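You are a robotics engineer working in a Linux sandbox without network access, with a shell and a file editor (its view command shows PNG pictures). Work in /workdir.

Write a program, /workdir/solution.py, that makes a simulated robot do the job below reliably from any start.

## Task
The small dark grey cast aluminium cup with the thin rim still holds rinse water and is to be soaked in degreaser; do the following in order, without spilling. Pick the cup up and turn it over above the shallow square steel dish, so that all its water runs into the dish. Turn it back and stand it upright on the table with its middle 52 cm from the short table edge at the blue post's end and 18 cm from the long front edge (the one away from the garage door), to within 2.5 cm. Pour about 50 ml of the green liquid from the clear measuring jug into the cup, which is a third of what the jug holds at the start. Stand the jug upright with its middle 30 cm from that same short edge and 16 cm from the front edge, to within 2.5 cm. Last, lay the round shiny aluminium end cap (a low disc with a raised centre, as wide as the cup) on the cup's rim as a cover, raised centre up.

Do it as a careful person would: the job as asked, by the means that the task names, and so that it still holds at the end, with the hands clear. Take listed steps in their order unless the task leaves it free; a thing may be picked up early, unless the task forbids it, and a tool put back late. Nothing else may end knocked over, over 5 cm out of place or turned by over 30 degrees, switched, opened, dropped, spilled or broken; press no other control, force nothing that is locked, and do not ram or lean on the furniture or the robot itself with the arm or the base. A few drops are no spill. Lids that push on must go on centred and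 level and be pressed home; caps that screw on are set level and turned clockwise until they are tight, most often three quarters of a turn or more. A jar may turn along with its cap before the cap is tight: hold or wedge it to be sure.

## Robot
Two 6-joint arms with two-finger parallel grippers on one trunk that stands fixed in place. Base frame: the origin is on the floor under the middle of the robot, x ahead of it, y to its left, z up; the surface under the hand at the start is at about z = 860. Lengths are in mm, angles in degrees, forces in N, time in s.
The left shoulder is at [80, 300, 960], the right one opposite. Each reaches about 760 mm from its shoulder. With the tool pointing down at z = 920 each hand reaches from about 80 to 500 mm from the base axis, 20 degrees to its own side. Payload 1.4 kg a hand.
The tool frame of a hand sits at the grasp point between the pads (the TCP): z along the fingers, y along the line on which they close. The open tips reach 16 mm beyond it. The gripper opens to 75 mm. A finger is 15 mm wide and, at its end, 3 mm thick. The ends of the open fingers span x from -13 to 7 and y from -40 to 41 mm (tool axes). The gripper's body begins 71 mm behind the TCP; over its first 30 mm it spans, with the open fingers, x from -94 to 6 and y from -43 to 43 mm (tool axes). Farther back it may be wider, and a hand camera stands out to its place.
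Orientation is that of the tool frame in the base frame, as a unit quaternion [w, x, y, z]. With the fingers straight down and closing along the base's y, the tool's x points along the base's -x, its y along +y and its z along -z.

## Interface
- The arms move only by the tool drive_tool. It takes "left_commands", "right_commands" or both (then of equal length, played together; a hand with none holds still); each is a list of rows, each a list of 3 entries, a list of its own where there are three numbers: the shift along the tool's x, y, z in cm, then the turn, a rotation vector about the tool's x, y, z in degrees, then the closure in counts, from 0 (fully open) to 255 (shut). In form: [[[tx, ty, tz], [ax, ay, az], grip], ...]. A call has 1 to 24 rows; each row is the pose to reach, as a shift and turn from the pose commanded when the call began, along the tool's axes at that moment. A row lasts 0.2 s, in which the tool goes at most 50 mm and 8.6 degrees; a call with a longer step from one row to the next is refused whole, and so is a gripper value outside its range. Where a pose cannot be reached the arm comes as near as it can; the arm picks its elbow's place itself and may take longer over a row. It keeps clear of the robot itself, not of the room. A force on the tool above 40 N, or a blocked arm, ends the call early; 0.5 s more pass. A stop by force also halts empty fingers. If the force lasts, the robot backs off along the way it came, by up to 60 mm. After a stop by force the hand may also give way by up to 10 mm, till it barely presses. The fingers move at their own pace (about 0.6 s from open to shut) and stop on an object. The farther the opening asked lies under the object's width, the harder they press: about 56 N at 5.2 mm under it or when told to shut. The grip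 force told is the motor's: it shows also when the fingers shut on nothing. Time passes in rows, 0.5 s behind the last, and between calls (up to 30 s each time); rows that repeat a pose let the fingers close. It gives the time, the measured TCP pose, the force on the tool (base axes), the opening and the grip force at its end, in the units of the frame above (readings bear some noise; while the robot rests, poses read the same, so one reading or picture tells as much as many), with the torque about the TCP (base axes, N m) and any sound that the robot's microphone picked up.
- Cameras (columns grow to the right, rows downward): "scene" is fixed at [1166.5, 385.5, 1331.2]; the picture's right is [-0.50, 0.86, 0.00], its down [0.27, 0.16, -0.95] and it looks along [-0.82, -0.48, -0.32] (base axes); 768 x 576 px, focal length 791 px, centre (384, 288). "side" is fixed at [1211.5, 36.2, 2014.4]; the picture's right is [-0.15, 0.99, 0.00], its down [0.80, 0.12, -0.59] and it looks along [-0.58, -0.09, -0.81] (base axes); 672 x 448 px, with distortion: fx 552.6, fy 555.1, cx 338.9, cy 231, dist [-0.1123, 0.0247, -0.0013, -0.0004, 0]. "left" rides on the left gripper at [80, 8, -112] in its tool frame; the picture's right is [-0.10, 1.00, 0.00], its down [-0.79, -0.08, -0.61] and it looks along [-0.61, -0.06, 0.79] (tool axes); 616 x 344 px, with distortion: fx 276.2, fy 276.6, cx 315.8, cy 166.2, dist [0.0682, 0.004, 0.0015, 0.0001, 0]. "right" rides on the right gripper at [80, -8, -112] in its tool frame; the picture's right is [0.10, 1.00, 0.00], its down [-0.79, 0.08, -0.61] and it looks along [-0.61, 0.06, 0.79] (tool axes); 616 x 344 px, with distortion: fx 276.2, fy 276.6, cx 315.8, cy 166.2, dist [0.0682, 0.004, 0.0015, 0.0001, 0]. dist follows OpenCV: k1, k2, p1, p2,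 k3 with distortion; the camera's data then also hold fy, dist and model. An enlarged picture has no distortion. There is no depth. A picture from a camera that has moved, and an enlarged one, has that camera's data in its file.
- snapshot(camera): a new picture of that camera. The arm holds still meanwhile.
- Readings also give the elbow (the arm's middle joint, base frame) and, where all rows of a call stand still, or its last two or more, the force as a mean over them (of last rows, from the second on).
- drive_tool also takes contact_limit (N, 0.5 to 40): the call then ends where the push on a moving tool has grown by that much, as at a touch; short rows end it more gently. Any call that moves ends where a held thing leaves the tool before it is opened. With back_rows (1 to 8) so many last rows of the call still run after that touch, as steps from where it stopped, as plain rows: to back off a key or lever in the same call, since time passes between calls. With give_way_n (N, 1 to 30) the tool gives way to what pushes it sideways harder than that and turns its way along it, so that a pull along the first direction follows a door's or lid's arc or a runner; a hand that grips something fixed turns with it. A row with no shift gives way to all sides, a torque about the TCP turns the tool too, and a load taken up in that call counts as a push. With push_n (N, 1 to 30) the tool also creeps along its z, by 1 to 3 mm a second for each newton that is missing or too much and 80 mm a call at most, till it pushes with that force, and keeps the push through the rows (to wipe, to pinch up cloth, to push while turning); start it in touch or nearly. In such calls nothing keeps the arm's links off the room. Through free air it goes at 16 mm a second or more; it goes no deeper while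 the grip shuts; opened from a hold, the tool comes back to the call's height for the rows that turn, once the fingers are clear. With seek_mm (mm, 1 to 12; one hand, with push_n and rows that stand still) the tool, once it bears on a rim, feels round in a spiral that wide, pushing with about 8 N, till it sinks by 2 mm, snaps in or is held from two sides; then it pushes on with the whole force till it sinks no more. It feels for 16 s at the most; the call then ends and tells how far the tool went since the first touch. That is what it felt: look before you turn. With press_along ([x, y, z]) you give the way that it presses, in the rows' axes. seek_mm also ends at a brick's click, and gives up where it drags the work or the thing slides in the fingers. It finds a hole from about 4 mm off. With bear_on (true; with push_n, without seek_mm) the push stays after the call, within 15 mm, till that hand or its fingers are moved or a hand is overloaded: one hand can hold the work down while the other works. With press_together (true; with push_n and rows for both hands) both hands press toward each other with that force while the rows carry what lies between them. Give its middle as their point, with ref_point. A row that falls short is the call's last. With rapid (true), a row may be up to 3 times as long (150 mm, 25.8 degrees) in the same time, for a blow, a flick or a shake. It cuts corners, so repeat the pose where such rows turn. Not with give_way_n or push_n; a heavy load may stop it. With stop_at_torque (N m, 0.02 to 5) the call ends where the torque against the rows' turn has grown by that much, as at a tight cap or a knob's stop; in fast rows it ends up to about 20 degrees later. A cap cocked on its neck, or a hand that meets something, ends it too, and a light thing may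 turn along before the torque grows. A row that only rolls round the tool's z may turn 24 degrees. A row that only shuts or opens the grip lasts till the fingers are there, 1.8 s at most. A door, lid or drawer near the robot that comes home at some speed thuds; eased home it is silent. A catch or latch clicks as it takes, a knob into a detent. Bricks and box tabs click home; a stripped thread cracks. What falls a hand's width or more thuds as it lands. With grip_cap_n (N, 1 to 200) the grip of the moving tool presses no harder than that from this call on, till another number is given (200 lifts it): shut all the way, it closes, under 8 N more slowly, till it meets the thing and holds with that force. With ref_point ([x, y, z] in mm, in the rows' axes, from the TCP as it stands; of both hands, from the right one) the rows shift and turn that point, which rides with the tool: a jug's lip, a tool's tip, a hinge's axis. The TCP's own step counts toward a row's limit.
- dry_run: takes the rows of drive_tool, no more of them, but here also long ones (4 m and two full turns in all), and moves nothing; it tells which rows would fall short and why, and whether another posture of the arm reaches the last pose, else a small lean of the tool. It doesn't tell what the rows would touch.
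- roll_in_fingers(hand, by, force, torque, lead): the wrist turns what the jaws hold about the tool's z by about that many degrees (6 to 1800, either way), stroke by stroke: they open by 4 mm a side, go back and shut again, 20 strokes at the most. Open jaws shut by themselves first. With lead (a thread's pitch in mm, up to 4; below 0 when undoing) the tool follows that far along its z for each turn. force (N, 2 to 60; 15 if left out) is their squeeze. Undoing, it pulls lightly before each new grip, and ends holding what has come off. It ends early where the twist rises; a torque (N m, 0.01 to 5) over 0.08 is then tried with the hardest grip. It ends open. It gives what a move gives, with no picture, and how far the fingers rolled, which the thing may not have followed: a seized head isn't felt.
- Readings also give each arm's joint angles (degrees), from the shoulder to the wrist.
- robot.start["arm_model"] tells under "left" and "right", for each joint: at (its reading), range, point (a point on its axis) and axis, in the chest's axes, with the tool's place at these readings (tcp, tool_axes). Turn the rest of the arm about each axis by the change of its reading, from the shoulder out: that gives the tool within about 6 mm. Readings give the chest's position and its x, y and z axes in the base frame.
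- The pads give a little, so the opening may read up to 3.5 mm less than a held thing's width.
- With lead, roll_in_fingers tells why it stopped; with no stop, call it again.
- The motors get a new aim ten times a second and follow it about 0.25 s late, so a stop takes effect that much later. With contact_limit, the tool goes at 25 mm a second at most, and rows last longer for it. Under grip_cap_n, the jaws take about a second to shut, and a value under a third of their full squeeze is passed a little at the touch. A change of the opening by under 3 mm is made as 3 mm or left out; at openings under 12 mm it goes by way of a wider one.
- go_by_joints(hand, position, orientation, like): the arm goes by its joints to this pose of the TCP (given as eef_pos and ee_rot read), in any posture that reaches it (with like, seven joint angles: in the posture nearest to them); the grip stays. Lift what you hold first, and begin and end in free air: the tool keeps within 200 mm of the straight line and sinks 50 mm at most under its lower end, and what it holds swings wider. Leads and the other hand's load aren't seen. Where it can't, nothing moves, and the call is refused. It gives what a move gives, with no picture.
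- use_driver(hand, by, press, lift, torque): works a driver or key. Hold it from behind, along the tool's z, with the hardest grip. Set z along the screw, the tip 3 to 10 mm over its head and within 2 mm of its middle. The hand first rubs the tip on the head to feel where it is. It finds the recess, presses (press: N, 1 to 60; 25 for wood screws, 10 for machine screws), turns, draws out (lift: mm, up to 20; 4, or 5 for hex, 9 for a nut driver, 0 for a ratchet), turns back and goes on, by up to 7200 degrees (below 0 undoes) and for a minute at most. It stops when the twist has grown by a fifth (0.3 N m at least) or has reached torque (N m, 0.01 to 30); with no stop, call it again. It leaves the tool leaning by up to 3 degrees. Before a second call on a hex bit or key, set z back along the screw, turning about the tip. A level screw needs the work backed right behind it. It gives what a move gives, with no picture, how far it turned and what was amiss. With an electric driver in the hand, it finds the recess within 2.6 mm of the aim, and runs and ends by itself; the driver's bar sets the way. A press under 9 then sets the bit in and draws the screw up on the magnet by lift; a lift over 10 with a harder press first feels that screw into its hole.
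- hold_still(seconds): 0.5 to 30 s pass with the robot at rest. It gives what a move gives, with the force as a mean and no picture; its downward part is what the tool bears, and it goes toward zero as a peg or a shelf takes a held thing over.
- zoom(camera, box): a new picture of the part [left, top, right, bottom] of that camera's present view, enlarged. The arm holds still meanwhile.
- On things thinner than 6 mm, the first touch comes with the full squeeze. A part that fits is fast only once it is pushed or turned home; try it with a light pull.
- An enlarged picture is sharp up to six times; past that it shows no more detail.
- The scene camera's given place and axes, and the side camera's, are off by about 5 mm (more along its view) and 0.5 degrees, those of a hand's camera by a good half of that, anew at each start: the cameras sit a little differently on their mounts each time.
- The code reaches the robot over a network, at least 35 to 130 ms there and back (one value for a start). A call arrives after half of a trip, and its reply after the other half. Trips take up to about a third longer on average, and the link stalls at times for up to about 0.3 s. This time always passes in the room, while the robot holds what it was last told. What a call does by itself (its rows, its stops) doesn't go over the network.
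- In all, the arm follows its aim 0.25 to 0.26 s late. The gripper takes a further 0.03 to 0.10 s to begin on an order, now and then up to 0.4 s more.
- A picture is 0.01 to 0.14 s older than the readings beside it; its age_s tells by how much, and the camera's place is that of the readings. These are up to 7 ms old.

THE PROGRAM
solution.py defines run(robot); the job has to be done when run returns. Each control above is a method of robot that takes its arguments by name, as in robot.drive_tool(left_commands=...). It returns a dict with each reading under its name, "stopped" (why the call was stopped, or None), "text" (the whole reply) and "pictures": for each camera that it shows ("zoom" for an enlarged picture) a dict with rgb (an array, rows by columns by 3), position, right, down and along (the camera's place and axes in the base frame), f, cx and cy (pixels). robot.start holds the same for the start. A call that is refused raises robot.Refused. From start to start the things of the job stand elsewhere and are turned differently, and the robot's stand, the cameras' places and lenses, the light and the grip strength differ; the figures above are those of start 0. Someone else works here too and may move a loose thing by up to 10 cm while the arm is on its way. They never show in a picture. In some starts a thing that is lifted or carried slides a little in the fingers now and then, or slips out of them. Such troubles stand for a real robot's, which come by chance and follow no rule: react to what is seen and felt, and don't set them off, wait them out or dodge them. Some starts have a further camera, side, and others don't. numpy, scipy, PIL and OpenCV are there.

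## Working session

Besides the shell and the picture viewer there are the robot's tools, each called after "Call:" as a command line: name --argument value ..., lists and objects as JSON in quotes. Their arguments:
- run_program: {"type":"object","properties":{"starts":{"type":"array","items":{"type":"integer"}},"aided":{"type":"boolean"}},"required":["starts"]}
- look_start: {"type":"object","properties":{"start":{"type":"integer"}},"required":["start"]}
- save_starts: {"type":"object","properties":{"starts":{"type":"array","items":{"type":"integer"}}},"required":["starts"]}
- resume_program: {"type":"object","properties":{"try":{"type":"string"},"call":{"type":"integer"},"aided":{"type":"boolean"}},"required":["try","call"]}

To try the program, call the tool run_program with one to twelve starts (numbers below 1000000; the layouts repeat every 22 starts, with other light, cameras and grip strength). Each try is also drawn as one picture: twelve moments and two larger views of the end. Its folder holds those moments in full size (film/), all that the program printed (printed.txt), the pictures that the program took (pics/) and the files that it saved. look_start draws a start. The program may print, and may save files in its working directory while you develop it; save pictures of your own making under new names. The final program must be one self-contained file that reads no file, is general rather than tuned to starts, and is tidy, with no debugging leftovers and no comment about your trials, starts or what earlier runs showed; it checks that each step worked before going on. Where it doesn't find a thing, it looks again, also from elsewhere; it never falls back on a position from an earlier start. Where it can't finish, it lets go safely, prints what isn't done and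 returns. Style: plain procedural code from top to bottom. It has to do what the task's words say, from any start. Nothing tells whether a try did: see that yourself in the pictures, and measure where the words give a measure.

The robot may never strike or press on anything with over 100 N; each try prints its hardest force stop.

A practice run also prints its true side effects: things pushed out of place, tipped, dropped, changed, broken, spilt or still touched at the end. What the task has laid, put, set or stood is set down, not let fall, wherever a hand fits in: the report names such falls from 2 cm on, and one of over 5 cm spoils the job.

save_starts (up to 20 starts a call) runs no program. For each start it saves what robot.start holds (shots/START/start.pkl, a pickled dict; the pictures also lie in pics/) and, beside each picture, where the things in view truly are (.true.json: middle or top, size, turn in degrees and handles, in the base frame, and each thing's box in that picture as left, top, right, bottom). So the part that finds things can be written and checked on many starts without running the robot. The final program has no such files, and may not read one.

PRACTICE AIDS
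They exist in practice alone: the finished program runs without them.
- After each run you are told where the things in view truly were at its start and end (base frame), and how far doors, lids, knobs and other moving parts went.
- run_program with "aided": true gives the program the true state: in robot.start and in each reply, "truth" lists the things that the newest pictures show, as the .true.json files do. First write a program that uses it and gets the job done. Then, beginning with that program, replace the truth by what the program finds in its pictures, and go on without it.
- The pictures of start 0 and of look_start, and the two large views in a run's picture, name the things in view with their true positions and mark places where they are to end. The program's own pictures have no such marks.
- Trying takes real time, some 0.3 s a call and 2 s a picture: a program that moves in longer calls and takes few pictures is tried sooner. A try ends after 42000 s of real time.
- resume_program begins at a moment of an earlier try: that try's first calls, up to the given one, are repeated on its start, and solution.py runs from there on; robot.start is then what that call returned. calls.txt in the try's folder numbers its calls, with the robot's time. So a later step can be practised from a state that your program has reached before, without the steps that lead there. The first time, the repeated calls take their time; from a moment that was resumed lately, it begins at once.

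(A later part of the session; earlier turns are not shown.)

Call:
run_program --starts '[178,179,180,181,182,183,184,185,186,187,188,189]'

```text
start 178: the program ran to its end; ended at 485 s after 333 calls; force stops 0; side effects: none; picture: runs/050_start178/film.png
truly, at the start (base frame, mm): cast filter bowl middle [459.0, 46.0, 888.0], turned -15.0 degrees; square weighing dish middle [452.0, -201.0, 866.0], turned 3.0 degrees; table front strip top [525.0, -270.0, 860.0], turned -90.0 degrees; measuring jug middle [628.0, 225.0, 932.0], turned -90.0 degrees; round bearing end cap middle [611.0, -160.0, 868.0], turned -121.0 degrees; dark v-belt sheave middle [804.0, 302.0, 872.0], turned -90.0 degrees; steel spur gear middle [725.0, -405.0, 874.0], turned -90.0 degrees; set-screw shaft collar middle [700.0, -480.0, 867.0], turned -90.0 degrees; split coupling cover middle [810.0, 426.0, 892.0], turned -90.0 degrees; bearing inner ring middle [821.0, 163.0, 892.0], turned to 0.0 degrees (shut 0.0, open 360.0); black pillow block bearing middle [823.0, 163.0, 893.0], turned -90.0 degrees
truly, at the end (base frame, mm): cast filter bowl middle [570.0, -3.0, 888.0], turned -26.0 degrees; square weighing dish middle [452.0, -201.0, 866.0], turned 3.0 degrees; table front strip top [525.0, -270.0, 860.0], turned -90.0 degrees; measuring jug middle [550.0, 215.0, 932.0], turned -91.0 degrees; round bearing end cap middle [573.0, -3.0, 923.0], turned -103.0 degrees
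truly, parts that move: bearing inner ring turns from 0 (shut) to 360 (open) degrees: 0 at the start, 0 to 0 on the way, 0 at the end; long puller jaw turns from -4 (shut) to 45 (open) degrees: -0 at the start, -0 to -0 on the way, -0 at the end; short puller jaw turns from -4 (shut) to 45 (open) degrees: -0 at the start, -0 to -0 on the way, -0 at the end; puller forcing screw turns from 0 (shut) to 6912 (open) degrees: 1440 at the start, 1440 to 1440 on the way, 1440 at the end
Trouble: the cap is not where it was.
Done. The cup holds about 52 ml.

start 179: the program ran to its end; ended at 420 s after 275 calls; force stops 0; side effects: none; picture: runs/050_start179/film.png
truly, at the start (base frame, mm): cast filter bowl middle [558.0, 13.0, 888.0], turned -92.0 degrees; square weighing dish middle [458.0, -187.0, 866.0], turned -40.0 degrees; table front strip top [475.0, -270.0, 860.0], turned -90.0 degrees; measuring jug middle [488.0, 287.0, 932.0], turned -90.0 degrees; round bearing end cap middle [590.0, -100.0, 868.0], turned -90.0 degrees; steel spur gear middle [675.0, -405.0, 874.0], turned -90.0 degrees; set-screw shaft collar middle [650.0, -480.0, 867.0], turned -90.0 degrees; scrubbing brush middle [765.0, -415.0, 877.0], turned -8.0 degrees; tin with rust-guard oil middle [665.0, -595.0, 882.0], turned -90.0 degrees; push-type grease gun middle [772.0, -505.0, 879.0], turned 2.0 degrees; dark v-belt sheave middle [754.0, 302.0, 872.0], turned -90.0 degrees
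truly, at the end (base frame, mm): cast filter bowl middle [528.0, -6.0, 888.0], turned -92.0 degrees; square weighing dish middle [458.0, -187.0, 866.0], turned -40.0 degrees; table front strip top [475.0, -270.0, 860.0], turned -90.0 degrees; measuring jug middle [508.0, 209.0, 932.0], turned -91.0 degrees; round bearing end cap middle [528.0, -5.0, 923.0], turned -79.0 degrees; set-screw shaft collar middle [650.0, -480.0, 867.0], turned -90.0 degrees
truly, parts that move: bearing inner ring turns from 0 (shut) to 360 (open) degrees: 0 at the start, 0 to 0 on the way, 0 at the end; short puller jaw turns from -4 (shut) to 45 (open) degrees: -0 at the start, -0 to -0 on the way, -0 at the end; long puller jaw turns from -4 (shut) to 45 (open) degrees: -0 at the start, -0 to -0 on the way, -0 at the end
Done. The cup holds about 48 ml.

start 180: the program ran to its end; ended at 496 s after 313 calls; force stops 0; side effects: none; picture: runs/050_start180/film.png
truly, at the start (base frame, mm): cast filter bowl middle [504.0, -13.0, 888.0], turned -24.0 degrees; square weighing dish middle [498.0, -253.0, 866.0], turned 97.0 degrees; table front strip top [475.0, -220.0, 860.0], turned -90.0 degrees; measuring jug middle [599.0, 336.0, 932.0], turned -90.0 degrees; round bearing end cap middle [590.0, -50.0, 868.0], turned -90.0 degrees; steel spur gear middle [675.0, -355.0, 874.0], turned -90.0 degrees; set-screw shaft collar middle [650.0, -430.0, 867.0], turned -90.0 degrees; dark v-belt sheave middle [754.0, 352.0, 872.0], turned -90.0 degrees; tin with rust-guard oil middle [665.0, -545.0, 882.0], turned -90.0 degrees; scrubbing brush middle [765.0, -365.0, 877.0], turned -8.0 degrees; bearing inner ring middle [771.0, 213.0, 892.0], turned to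 0.0 degrees (shut 0.0, open 360.0); black pillow block bearing middle [773.0, 213.0, 893.0], turned -90.0 degrees; push-type grease gun middle [772.0, -455.0, 879.0], turned 2.0 degrees; polished stepped shaft middle [822.0, 327.0, 873.0], turned -90.0 degrees
truly, at the end (base frame, mm): cast filter bowl middle [520.0, 47.0, 888.0], turned -20.0 degrees; square weighing dish middle [498.0, -253.0, 866.0], turned 97.0 degrees; table front strip top [475.0, -220.0, 860.0], turned -90.0 degrees; measuring jug middle [511.0, 266.0, 932.0], turned -91.0 degrees; round bearing end cap middle [520.0, 46.0, 923.0], turned -78.0 degrees; set-screw shaft collar middle [650.0, -430.0, 867.0], turned -90.0 degrees; steel spur gear middle [675.0, -355.0, 874.0], turned -90.0 degrees
truly, parts that move: bearing inner ring turns from 0 (shut) to 360 (open) degrees: 0 at the start, 0 to 0 on the way, 0 at the end; grease gun nozzle slides from 0 (shut) to 14 (open) mm: -0 at the start, -0 to -0 on the way, -0 at the end; long puller jaw turns from -4 (shut) to 45 (open) degrees: -0 at the start, -0 to -0 on the way, -0 at the end; short puller jaw turns from -4 (shut) to 45 (open) degrees: -0 at the start, -0 to -0 on the way, -0 at the end; puller forcing screw turns from 0 (shut) to 6912 (open) degrees: 1440 at the start, 1440 to 1440 on the way, 1440 at the end
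Done. The cup holds about 49 ml.

start 181: the program ran to its end; ended at 426 s after 286 calls; force stops 0; side effects: none; picture: runs/050_start181/film.png
truly, at the start (base frame, mm): cast filter bowl middle [489.0, -40.0, 888.0], turned 76.0 degrees; square weighing dish middle [477.0, -182.0, 866.0], turned -62.0 degrees; table front strip top [525.0, -270.0, 860.0], turned -90.0 degrees; measuring jug middle [536.0, 221.0, 932.0], turned -90.0 degrees; round bearing end cap middle [621.0, -154.0, 868.0], turned -6.0 degrees; steel spur gear middle [725.0, -405.0, 874.0], turned -90.0 degrees; set-screw shaft collar middle [700.0, -480.0, 867.0], turned -90.0 degrees; tin with rust-guard oil middle [715.0, -595.0, 882.0], turned -90.0 degrees; scrubbing brush middle [815.0, -415.0, 877.0], turned -8.0 degrees
truly, at the end (base frame, mm): cast filter bowl middle [570.0, 0.0, 888.0], turned 76.0 degrees; square weighing dish middle [477.0, -182.0, 866.0], turned -62.0 degrees; table front strip top [525.0, -270.0, 860.0], turned -90.0 degrees; measuring jug middle [556.0, 215.0, 932.0], turned -92.0 degrees; round bearing end cap middle [570.0, -1.0, 923.0], turned 9.0 degrees
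truly, parts that move: bearing inner ring turns from 0 (shut) to 360 (open) degrees: 0 at the start, 0 to 0 on the way, 0 at the end; long puller jaw turns from -4 (shut) to 45 (open) degrees: -0 at the start, -0 to -0 on the way, -0 at the end; short puller jaw turns from -4 (shut) to 45 (open) degrees: -0 at the start, -0 to -0 on the way, -0 at the end
Done. The cup holds about 48 ml.

start 182: the program ran to its end; ended at 485 s after 304 calls; force stops 0; side effects: none; picture: runs/050_start182/film.png
truly, at the start (base frame, mm): cast filter bowl middle [577.0, -20.0, 888.0], turned 37.0 degrees; square weighing dish middle [542.0, -175.0, 866.0], turned 97.0 degrees; table front strip top [575.0, -220.0, 860.0], turned -90.0 degrees; measuring jug middle [680.0, 357.0, 932.0], turned -90.0 degrees; round bearing end cap middle [690.0, -50.0, 868.0], turned -90.0 degrees; set-screw shaft collar middle [750.0, -430.0, 867.0], turned -90.0 degrees; steel spur gear middle [775.0, -355.0, 874.0], turned -90.0 degrees; tin with rust-guard oil middle [765.0, -545.0, 882.0], turned -90.0 degrees
truly, at the end (base frame, mm): cast filter bowl middle [625.0, 47.0, 888.0], turned 40.0 degrees; square weighing dish middle [542.0, -175.0, 866.0], turned 97.0 degrees; table front strip top [575.0, -220.0, 860.0], turned -90.0 degrees; measuring jug middle [604.0, 265.0, 932.0], turned -91.0 degrees; round bearing end cap middle [624.0, 46.0, 923.0], turned -75.0 degrees
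truly, parts that move: bearing inner ring turns from 0 (shut) to 360 (open) degrees: 0 at the start, 0 to 0 on the way, 0 at the end; grease gun nozzle slides from 0 (shut) to 14 (open) mm: -0 at the start, -0 to -0 on the way, -0 at the end; long puller jaw turns from -4 (shut) to 45 (open) degrees: -0 at the start, -0 to -0 on the way, -0 at the end; short puller jaw turns from -4 (shut) to 45 (open) degrees: -0 at the start, -0 to -0 on the way, -0 at the end; puller forcing screw turns from 0 (shut) to 6912 (open) degrees: 1440 at the start, 1440 to 1440 on the way, 1440 at the end
Done. The cup holds about 50 ml.

start 183: the program ran to its end; ended at 419 s after 270 calls; force stops 0; side effects: none; picture: runs/050_start183/film.png
truly, at the start (base frame, mm): cast filter bowl middle [609.0, 66.0, 888.0], turned -143.0 degrees; square weighing dish middle [478.0, -164.0, 866.0], turned -53.0 degrees; table front strip top [525.0, -220.0, 860.0], turned -90.0 degrees; measuring jug middle [533.0, 315.0, 932.0], turned -90.0 degrees; round bearing end cap middle [640.0, -50.0, 868.0], turned -90.0 degrees; set-screw shaft collar middle [700.0, -430.0, 867.0], turned -90.0 degrees; steel spur gear middle [725.0, -355.0, 874.0], turned -90.0 degrees; tin with rust-guard oil middle [715.0, -545.0, 882.0], turned -90.0 degrees; scrubbing brush middle [815.0, -365.0, 877.0], turned -8.0 degrees; push-type grease gun middle [822.0, -455.0, 879.0], turned 2.0 degrees
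truly, at the end (base frame, mm): cast filter bowl middle [580.0, 45.0, 888.0], turned -143.0 degrees; square weighing dish middle [478.0, -164.0, 866.0], turned -53.0 degrees; table front strip top [525.0, -220.0, 860.0], turned -90.0 degrees; measuring jug middle [561.0, 261.0, 932.0], turned -89.0 degrees; round bearing end cap middle [579.0, 43.0, 923.0], turned -80.0 degrees
truly, parts that move: bearing inner ring turns from 0 (shut) to 360 (open) degrees: 0 at the start, 0 to 0 on the way, 0 at the end; short puller jaw turns from -4 (shut) to 45 (open) degrees: -0 at the start, -0 to -0 on the way, -0 at the end; long puller jaw turns from -4 (shut) to 45 (open) degrees: -0 at the start, -0 to -0 on the way, -0 at the end
Done. The cup holds about 53 ml.

start 184: the program ran to its end; ended at 433 s after 267 calls; force stops 0; side effects: none; picture: runs/050_start184/film.png
truly, at the start (base frame, mm): cast filter bowl middle [457.0, 35.0, 888.0], turned 84.0 degrees; square weighing dish middle [501.0, -220.0, 866.0], turned 9.0 degrees; table front strip top [475.0, -270.0, 860.0], turned -90.0 degrees; measuring jug middle [404.0, 188.0, 932.0], turned -90.0 degrees; round bearing end cap middle [590.0, -100.0, 868.0], turned -90.0 degrees; dark v-belt sheave middle [754.0, 302.0, 872.0], turned -90.0 degrees; split coupling cover middle [760.0, 426.0, 892.0], turned -90.0 degrees; steel spur gear middle [675.0, -405.0, 874.0], turned -90.0 degrees; bearing inner ring middle [771.0, 163.0, 892.0], turned to 0.0 degrees (shut 0.0, open 360.0); black pillow block bearing middle [773.0, 163.0, 893.0], turned -90.0 degrees; set-screw shaft collar middle [650.0, -480.0, 867.0], turned -90.0 degrees; polished stepped shaft middle [822.0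, 277.0, 873.0], turned -90.0 degrees; long puller jaw middle [878.0, 285.0, 868.0], turned to -0.0 degrees (shut -4.0, open 45.0); tin with rust-guard oil middle [665.0, -595.0, 882.0], turned -90.0 degrees; short puller jaw middle [899.0, 253.0, 868.0], turned to -0.0 degrees (shut -4.0, open 45.0); two-jaw gear puller middle [916.0, 283.0, 871.0], turned -146.0 degrees
truly, at the end (base frame, mm): cast filter bowl middle [522.0, 0.0, 888.0], turned 82.0 degrees; square weighing dish middle [501.0, -220.0, 866.0], turned 9.0 degrees; table front strip top [475.0, -270.0, 860.0], turned -90.0 degrees; measuring jug middle [503.0, 215.0, 932.0], turned -92.0 degrees; round bearing end cap middle [521.0, -3.0, 923.0], turned -78.0 degrees; set-screw shaft collar middle [650.0, -480.0, 867.0], turned -90.0 degrees; steel spur gear middle [675.0, -405.0, 874.0], turned -90.0 degrees
truly, parts that move: bearing inner ring turns from 0 (shut) to 360 (open) degrees: 0 at the start, 0 to 0 on the way, 0 at the end; long puller jaw turns from -4 (shut) to 45 (open) degrees: -0 at the start, -0 to -0 on the way, -0 at the end; short puller jaw turns from -4 (shut) to 45 (open) degrees: -0 at the start, -0 to -0 on the way, -0 at the end
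Done. The cup holds about 44 ml.

start 185: the program ran to its end; ended at 458 s after 282 calls; force stops 0; side effects: none; picture: runs/050_start185/film.png
truly, at the start (base frame, mm): cast filter bowl middle [549.0, -31.0, 888.0], turned -72.0 degrees; square weighing dish middle [567.0, -396.0, 866.0], turned -175.0 degrees; table front strip top [525.0, -320.0, 860.0], turned -90.0 degrees; measuring jug middle [593.0, 151.0, 932.0], turned -90.0 degrees; round bearing end cap middle [640.0, -150.0, 868.0], turned -90.0 degrees; steel spur gear middle [725.0, -455.0, 874.0], turned -90.0 degrees; set-screw shaft collar middle [700.0, -530.0, 867.0], turned -90.0 degrees; dark v-belt sheave middle [804.0, 252.0, 872.0], turned -90.0 degrees; split coupling cover middle [810.0, 376.0, 892.0], turned -90.0 degrees
truly, at the end (base frame, mm): cast filter bowl middle [578.0, -50.0, 888.0], turned -76.0 degrees; square weighing dish middle [567.0, -396.0, 866.0], turned -175.0 degrees; table front strip top [525.0, -320.0, 860.0], turned -90.0 degrees; measuring jug middle [549.0, 168.0, 932.0], turned -91.0 degrees; round bearing end cap middle [576.0, -49.0, 923.0], turned -79.0 degrees
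truly, parts that move: bearing inner ring turns from 0 (shut) to 360 (open) degrees: 0 at the start, 0 to 0 on the way, 0 at the end; grease gun nozzle slides from 0 (shut) to 14 (open) mm: -0 at the start, -0 to -0 on the way, -0 at the end; short puller jaw turns from -4 (shut) to 45 (open) degrees: -0 at the start, -0 to -0 on the way, -0 at the end; long puller jaw turns from -4 (shut) to 45 (open) degrees: -0 at the start, -0 to -0 on the way, -0 at the end
Done. The cup holds about 46 ml.

start 186: the program ran to its end; ended at 427 s after 273 calls; force stops 0; side effects: none; picture: runs/050_start186/film.png
truly, at the start (base frame, mm): cast filter bowl middle [439.0, -52.0, 888.0], turned 16.0 degrees; square weighing dish middle [488.0, -237.0, 866.0], turned -168.0 degrees; table front strip top [525.0, -270.0, 860.0], turned -90.0 degrees; measuring jug middle [497.0, 206.0, 932.0], turned -90.0 degrees; round bearing end cap middle [528.0, -85.0, 868.0], turned -174.0 degrees; steel spur gear middle [725.0, -405.0, 874.0], turned -90.0 degrees; set-screw shaft collar middle [700.0, -480.0, 867.0], turned -90.0 degrees; tin with rust-guard oil middle [715.0, -595.0, 882.0], turned -90.0 degrees; scrubbing brush middle [815.0, -415.0, 877.0], turned -8.0 degrees
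truly, at the end (base frame, mm): cast filter bowl middle [571.0, 1.0, 888.0], turned 7.0 degrees; square weighing dish middle [488.0, -237.0, 866.0], turned -168.0 degrees; table front strip top [525.0, -270.0, 860.0], turned -90.0 degrees; measuring jug middle [554.0, 214.0, 932.0], turned -91.0 degrees; round bearing end cap middle [568.0, -2.0, 923.0], turned -168.0 degrees
truly, parts that move: grease gun nozzle slides from 0 (shut) to 14 (open) mm: -0 at the start, -0 to -0 on the way, -0 at the end; bearing inner ring turns from 0 (shut) to 360 (open) degrees: 0 at the start, 0 to 0 on the way, 0 at the end; short puller jaw turns from -4 (shut) to 45 (open) degrees: -0 at the start, -0 to -0 on the way, -0 at the end; long puller jaw turns from -4 (shut) to 45 (open) degrees: -0 at the start, -0 to -0 on the way, -0 at the end
Done. The cup holds about 47 ml.

start 187: the program ran to its end; ended at 495 s after 326 calls; force stops 0; side effects: none; picture: runs/050_start187/film.png
truly, at the start (base frame, mm): cast filter bowl middle [477.0, -112.0, 888.0], turned -22.0 degrees; square weighing dish middle [511.0, -373.0, 866.0], turned -173.0 degrees; table front strip top [525.0, -320.0, 860.0], turned -90.0 degrees; measuring jug middle [515.0, 192.0, 932.0], turned -90.0 degrees; round bearing end cap middle [613.0, -164.0, 868.0], turned 81.0 degrees; steel spur gear middle [725.0, -455.0, 874.0], turned -90.0 degrees; set-screw shaft collar middle [700.0, -530.0, 867.0], turned -90.0 degrees; scrubbing brush middle [815.0, -465.0, 877.0], turned -8.0 degrees
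truly, at the end (base frame, mm): cast filter bowl middle [575.0, -51.0, 888.0], turned -21.0 degrees; square weighing dish middle [511.0, -373.0, 866.0], turned -173.0 degrees; table front strip top [525.0, -320.0, 860.0], turned -90.0 degrees; measuring jug middle [554.0, 166.0, 932.0], turned -92.0 degrees; round bearing end cap middle [575.0, -53.0, 923.0], turned 92.0 degrees
truly, parts that move: bearing inner ring turns from 0 (shut) to 360 (open) degrees: 0 at the start, 0 to 0 on the way, 0 at the end; long puller jaw turns from -4 (shut) to 45 (open) degrees: -0 at the start, -0 to -0 on the way, -0 at the end; short puller jaw turns from -4 (shut) to 45 (open) degrees: -0 at the start, -0 to -0 on the way, -0 at the end
Done. The cup holds about 50 ml.

start 188: the program ran to its end; ended at 458 s after 278 calls; force stops 0; side effects: none; picture: runs/050_start188/film.png
truly, at the start (base frame, mm): cast filter bowl middle [580.0, -12.0, 888.0], turned 36.0 degrees; square weighing dish middle [630.0, -197.0, 866.0], turned 0.0 degrees; table front strip top [575.0, -220.0, 860.0], turned -90.0 degrees; measuring jug middle [683.0, 256.0, 932.0], turned -90.0 degrees; round bearing end cap middle [690.0, -50.0, 868.0], turned -90.0 degrees; set-screw shaft collar middle [750.0, -430.0, 867.0], turned -90.0 degrees; steel spur gear middle [775.0, -355.0, 874.0], turned -90.0 degrees; tin with rust-guard oil middle [765.0, -545.0, 882.0], turned -90.0 degrees
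truly, at the end (base frame, mm): cast filter bowl middle [623.0, 48.0, 888.0], turned 39.0 degrees; square weighing dish middle [630.0, -197.0, 866.0], turned 0.0 degrees; table front strip top [575.0, -220.0, 860.0], turned -90.0 degrees; measuring jug middle [609.0, 266.0, 932.0], turned -93.0 degrees; round bearing end cap middle [624.0, 46.0, 923.0], turned -80.0 degrees
truly, parts that move: bearing inner ring turns from 0 (shut) to 360 (open) degrees: 0 at the start, 0 to 0 on the way, 0 at the end; grease gun nozzle slides from 0 (shut) to 14 (open) mm: -0 at the start, -0 to -0 on the way, -0 at the end; long puller jaw turns from -4 (shut) to 45 (open) degrees: -0 at the start, -0 to -0 on the way, -0 at the end; short puller jaw turns from -4 (shut) to 45 (open) degrees: -0 at the start, -0 to -0 on the way, -0 at the end
Done. The cup holds about 52 ml.

start 189: the program ran to its end; ended at 420 s after 267 calls; force stops 0; side effects: none; picture: runs/050_start189/film.png
truly, at the start (base frame, mm): cast filter bowl middle [498.0, 72.0, 888.0], turned -5.0 degrees; square weighing dish middle [463.0, -155.0, 866.0], turned 43.0 degrees; table front strip top [525.0, -220.0, 860.0], turned -90.0 degrees; measuring jug middle [595.0, 372.0, 932.0], turned -90.0 degrees; round bearing end cap middle [640.0, -50.0, 868.0], turned -90.0 degrees; set-screw shaft collar middle [700.0, -430.0, 867.0], turned -90.0 degrees; steel spur gear middle [725.0, -355.0, 874.0], turned -90.0 degrees; tin with rust-guard oil middle [715.0, -545.0, 882.0], turned -90.0 degrees; dark v-belt sheave middle [804.0, 352.0, 872.0], turned -90.0 degrees; scrubbing brush middle [815.0, -365.0, 877.0], turned -8.0 degrees; bearing inner ring middle [821.0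, 213.0, 892.0], turned to 0.0 degrees (shut 0.0, open 360.0); black pillow block bearing middle [823.0, 213.0, 893.0], turned -90.0 degrees; split coupling cover middle [810.0, 476.0, 892.0], turned -90.0 degrees; push-type grease gun middle [822.0, -455.0, 879.0], turned 2.0 degrees
truly, at the end (base frame, mm): cast filter bowl middle [572.0, 46.0, 888.0], turned -12.0 degrees; square weighing dish middle [463.0, -155.0, 866.0], turned 43.0 degrees; table front strip top [525.0, -220.0, 860.0], turned -90.0 degrees; measuring jug middle [555.0, 265.0, 932.0], turned -91.0 degrees; round bearing end cap middle [572.0, 45.0, 923.0], turned -80.0 degrees
truly, parts that move: bearing inner ring turns from 0 (shut) to 360 (open) degrees: 0 at the start, 0 to 0 on the way, 0 at the end; long puller jaw turns from -4 (shut) to 45 (open) degrees: -0 at the start, -0 to -0 on the way, -0 at the end; short puller jaw turns from -4 (shut) to 45 (open) degrees: -0 at the start, -0 to -0 on the way, -0 at the end; puller forcing screw turns from 0 (shut) to 6912 (open) degrees: 1440 at the start, 1440 to 1440 on the way, 1440 at the end
Done. The cup holds about 53 ml.
```

```bash
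cd /workdir; diff solution.py dev/keep/solution_050.py && echo same; ls; ls -d runs/050* ; ls runs/050_start178; ls runs/050_start178/film | head -30; cat dev/pics.py 2>/dev/null || cat pics.py
```

```text
same
__pycache__
dev
kin.py
mont.py
pics
runs
shots
solution.py
start0
summ.py
t1.py
runs/050_start178
runs/050_start179
runs/050_start180
runs/050_start181
runs/050_start182
runs/050_start183
runs/050_start184
runs/050_start185
runs/050_start186
runs/050_start187
runs/050_start188
runs/050_start189
calls.txt
film
film.png
pics
printed.txt
solution.py
00_0s.png
01_26s.png
02_44s.png
03_77s.png
04_115s.png
05_138s.png
06_178s.png
07_213s.png
08_265s.png
09_335s.png
10_399s.png
11_485s.png
"""pics.py RUN ncols width n... : tile a run's own pictures"""
import sys,glob; sys.path.insert(0,'/workdir/dev')
from off import *
ims=[]
for a in sys.argv[4:]:
    run,_,a=a.rpartition(':')
    for f in sorted(glob.glob(f'/workdir/runs/{run or sys.argv[1]}/pics/{int(a):03d}_*.png')):
        im=cv2.imread(f)[::-1,::-1,::-1].copy(); cv2.putText(im,f'{run} {a}',(4,18),0,0.6,(255,0,0),2); ims.append(im)
tile(ims,int(sys.argv[2]),'/tmp/a.png',int(sys.argv[3]))
```

```bash
cd /workdir; for d in runs/050_start*; do echo "== $d"; cat $d/printed.txt | tail -15; done
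```

```text
== runs/050_start178
Trouble: the cap is not where it was.
Done. The cup holds about 52 ml.
== runs/050_start179
Done. The cup holds about 48 ml.
== runs/050_start180
Done. The cup holds about 49 ml.
== runs/050_start181
Done. The cup holds about 48 ml.
== runs/050_start182
Done. The cup holds about 50 ml.
== runs/050_start183
Done. The cup holds about 53 ml.
== runs/050_start184
Done. The cup holds about 44 ml.
== runs/050_start185
Done. The cup holds about 46 ml.
== runs/050_start186
Done. The cup holds about 47 ml.
== runs/050_start187
Done. The cup holds about 50 ml.
== runs/050_start188
Done. The cup holds about 52 ml.
== runs/050_start189
Done. The cup holds about 53 ml.
```

View /workdir/runs/050_start178/film.png

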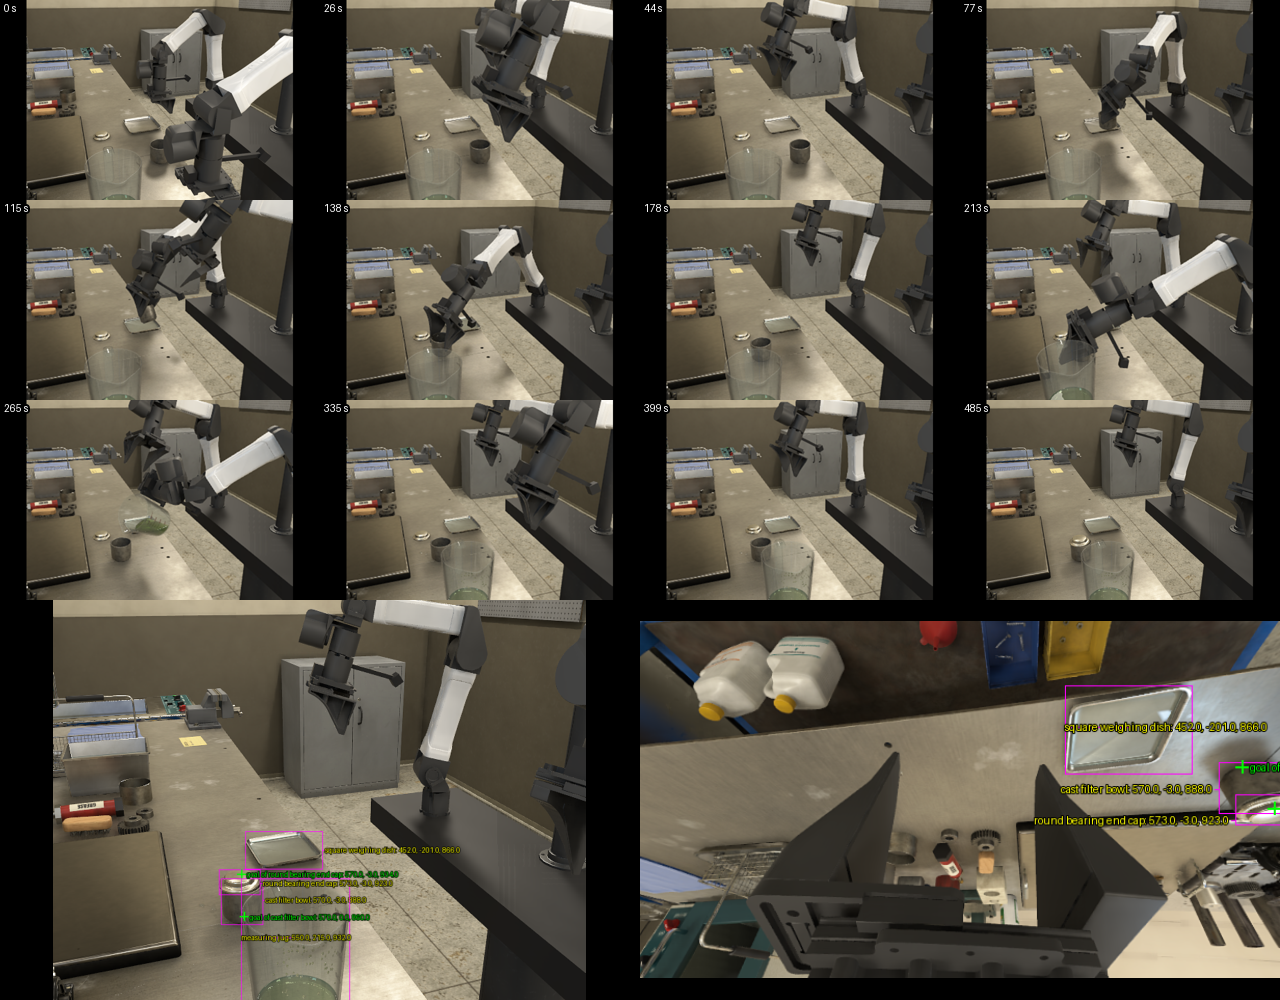

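```bash
cd /workdir; python -c "
from PIL import Image
print(Image.open('runs/050_start178/film.png').size, Image.open('runs/050_start178/film/11_485s.png').size)"; tail -30 runs/050_start178/calls.txt | cut -c1-200
```

```text
(1280, 1000) (640, 400)
304 459.8 s zoom
305 461.4 s drive_tool
306 462.4 s drive_tool
307 463.3 s drive_tool
308 463.4 s snapshot
309 463.4 s zoom
310 463.8 s snapshot
311 463.8 s zoom
312 465.1 s drive_tool
313 466.1 s drive_tool
314 466.2 s snapshot
315 466.2 s zoom
316 466.6 s snapshot
317 466.6 s zoom
318 468.1 s drive_tool
319 469.0 s drive_tool
320 469.1 s snapshot
321 469.1 s zoom
322 469.4 s snapshot
323 469.5 s zoom
324 471.1 s drive_tool
325 473.1 s drive_tool
326 474.4 s drive_tool
327 476.4 s drive_tool
328 476.4 s snapshot
329 476.5 s zoom
330 476.8 s snapshot
331 476.9 s zoom
332 480.7 s drive_tool
333 484.9 s drive_tool
```

```bash
cd /workdir; python - <<'E'
from PIL import Image, ImageDraw
import glob
ds=sorted(glob.glob('runs/050_start*'))
for k in range(3):
    W=Image.new('RGB',(1280,1600))
    for i,d in enumerate(ds[4*k:4*k+4]):
        im=Image.open(d+'/film.png').crop((0,600,1280,1000)); ImageDraw.Draw(im).text((4,4),d[-3:],fill='white')
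        W.paste(im,(0,400*i))
    W.save(f'/tmp/e{k}.png')
W=Image.new('RGB',(1600,1600))
for i,d in enumerate(ds):
    z=sorted(glob.glob(d+'/pics/*zoom*.png'))[-2:]
    for j,f in enumerate(z):
        im=Image.open(f).convert('RGB').rotate(180); im.thumbnail((400,266)); ImageDraw.Draw(im).text((4,4),d[-3:]+' '+f.split('/')[-1],fill='red')
        n=2*i+j
        W.paste(im,(400*(n%4),266*(n//4)))
W.save('/tmp/z.png')
E
for d in runs/050_start*; do cmp $d/solution.py solution.py; done
```

```text
(no output)
```

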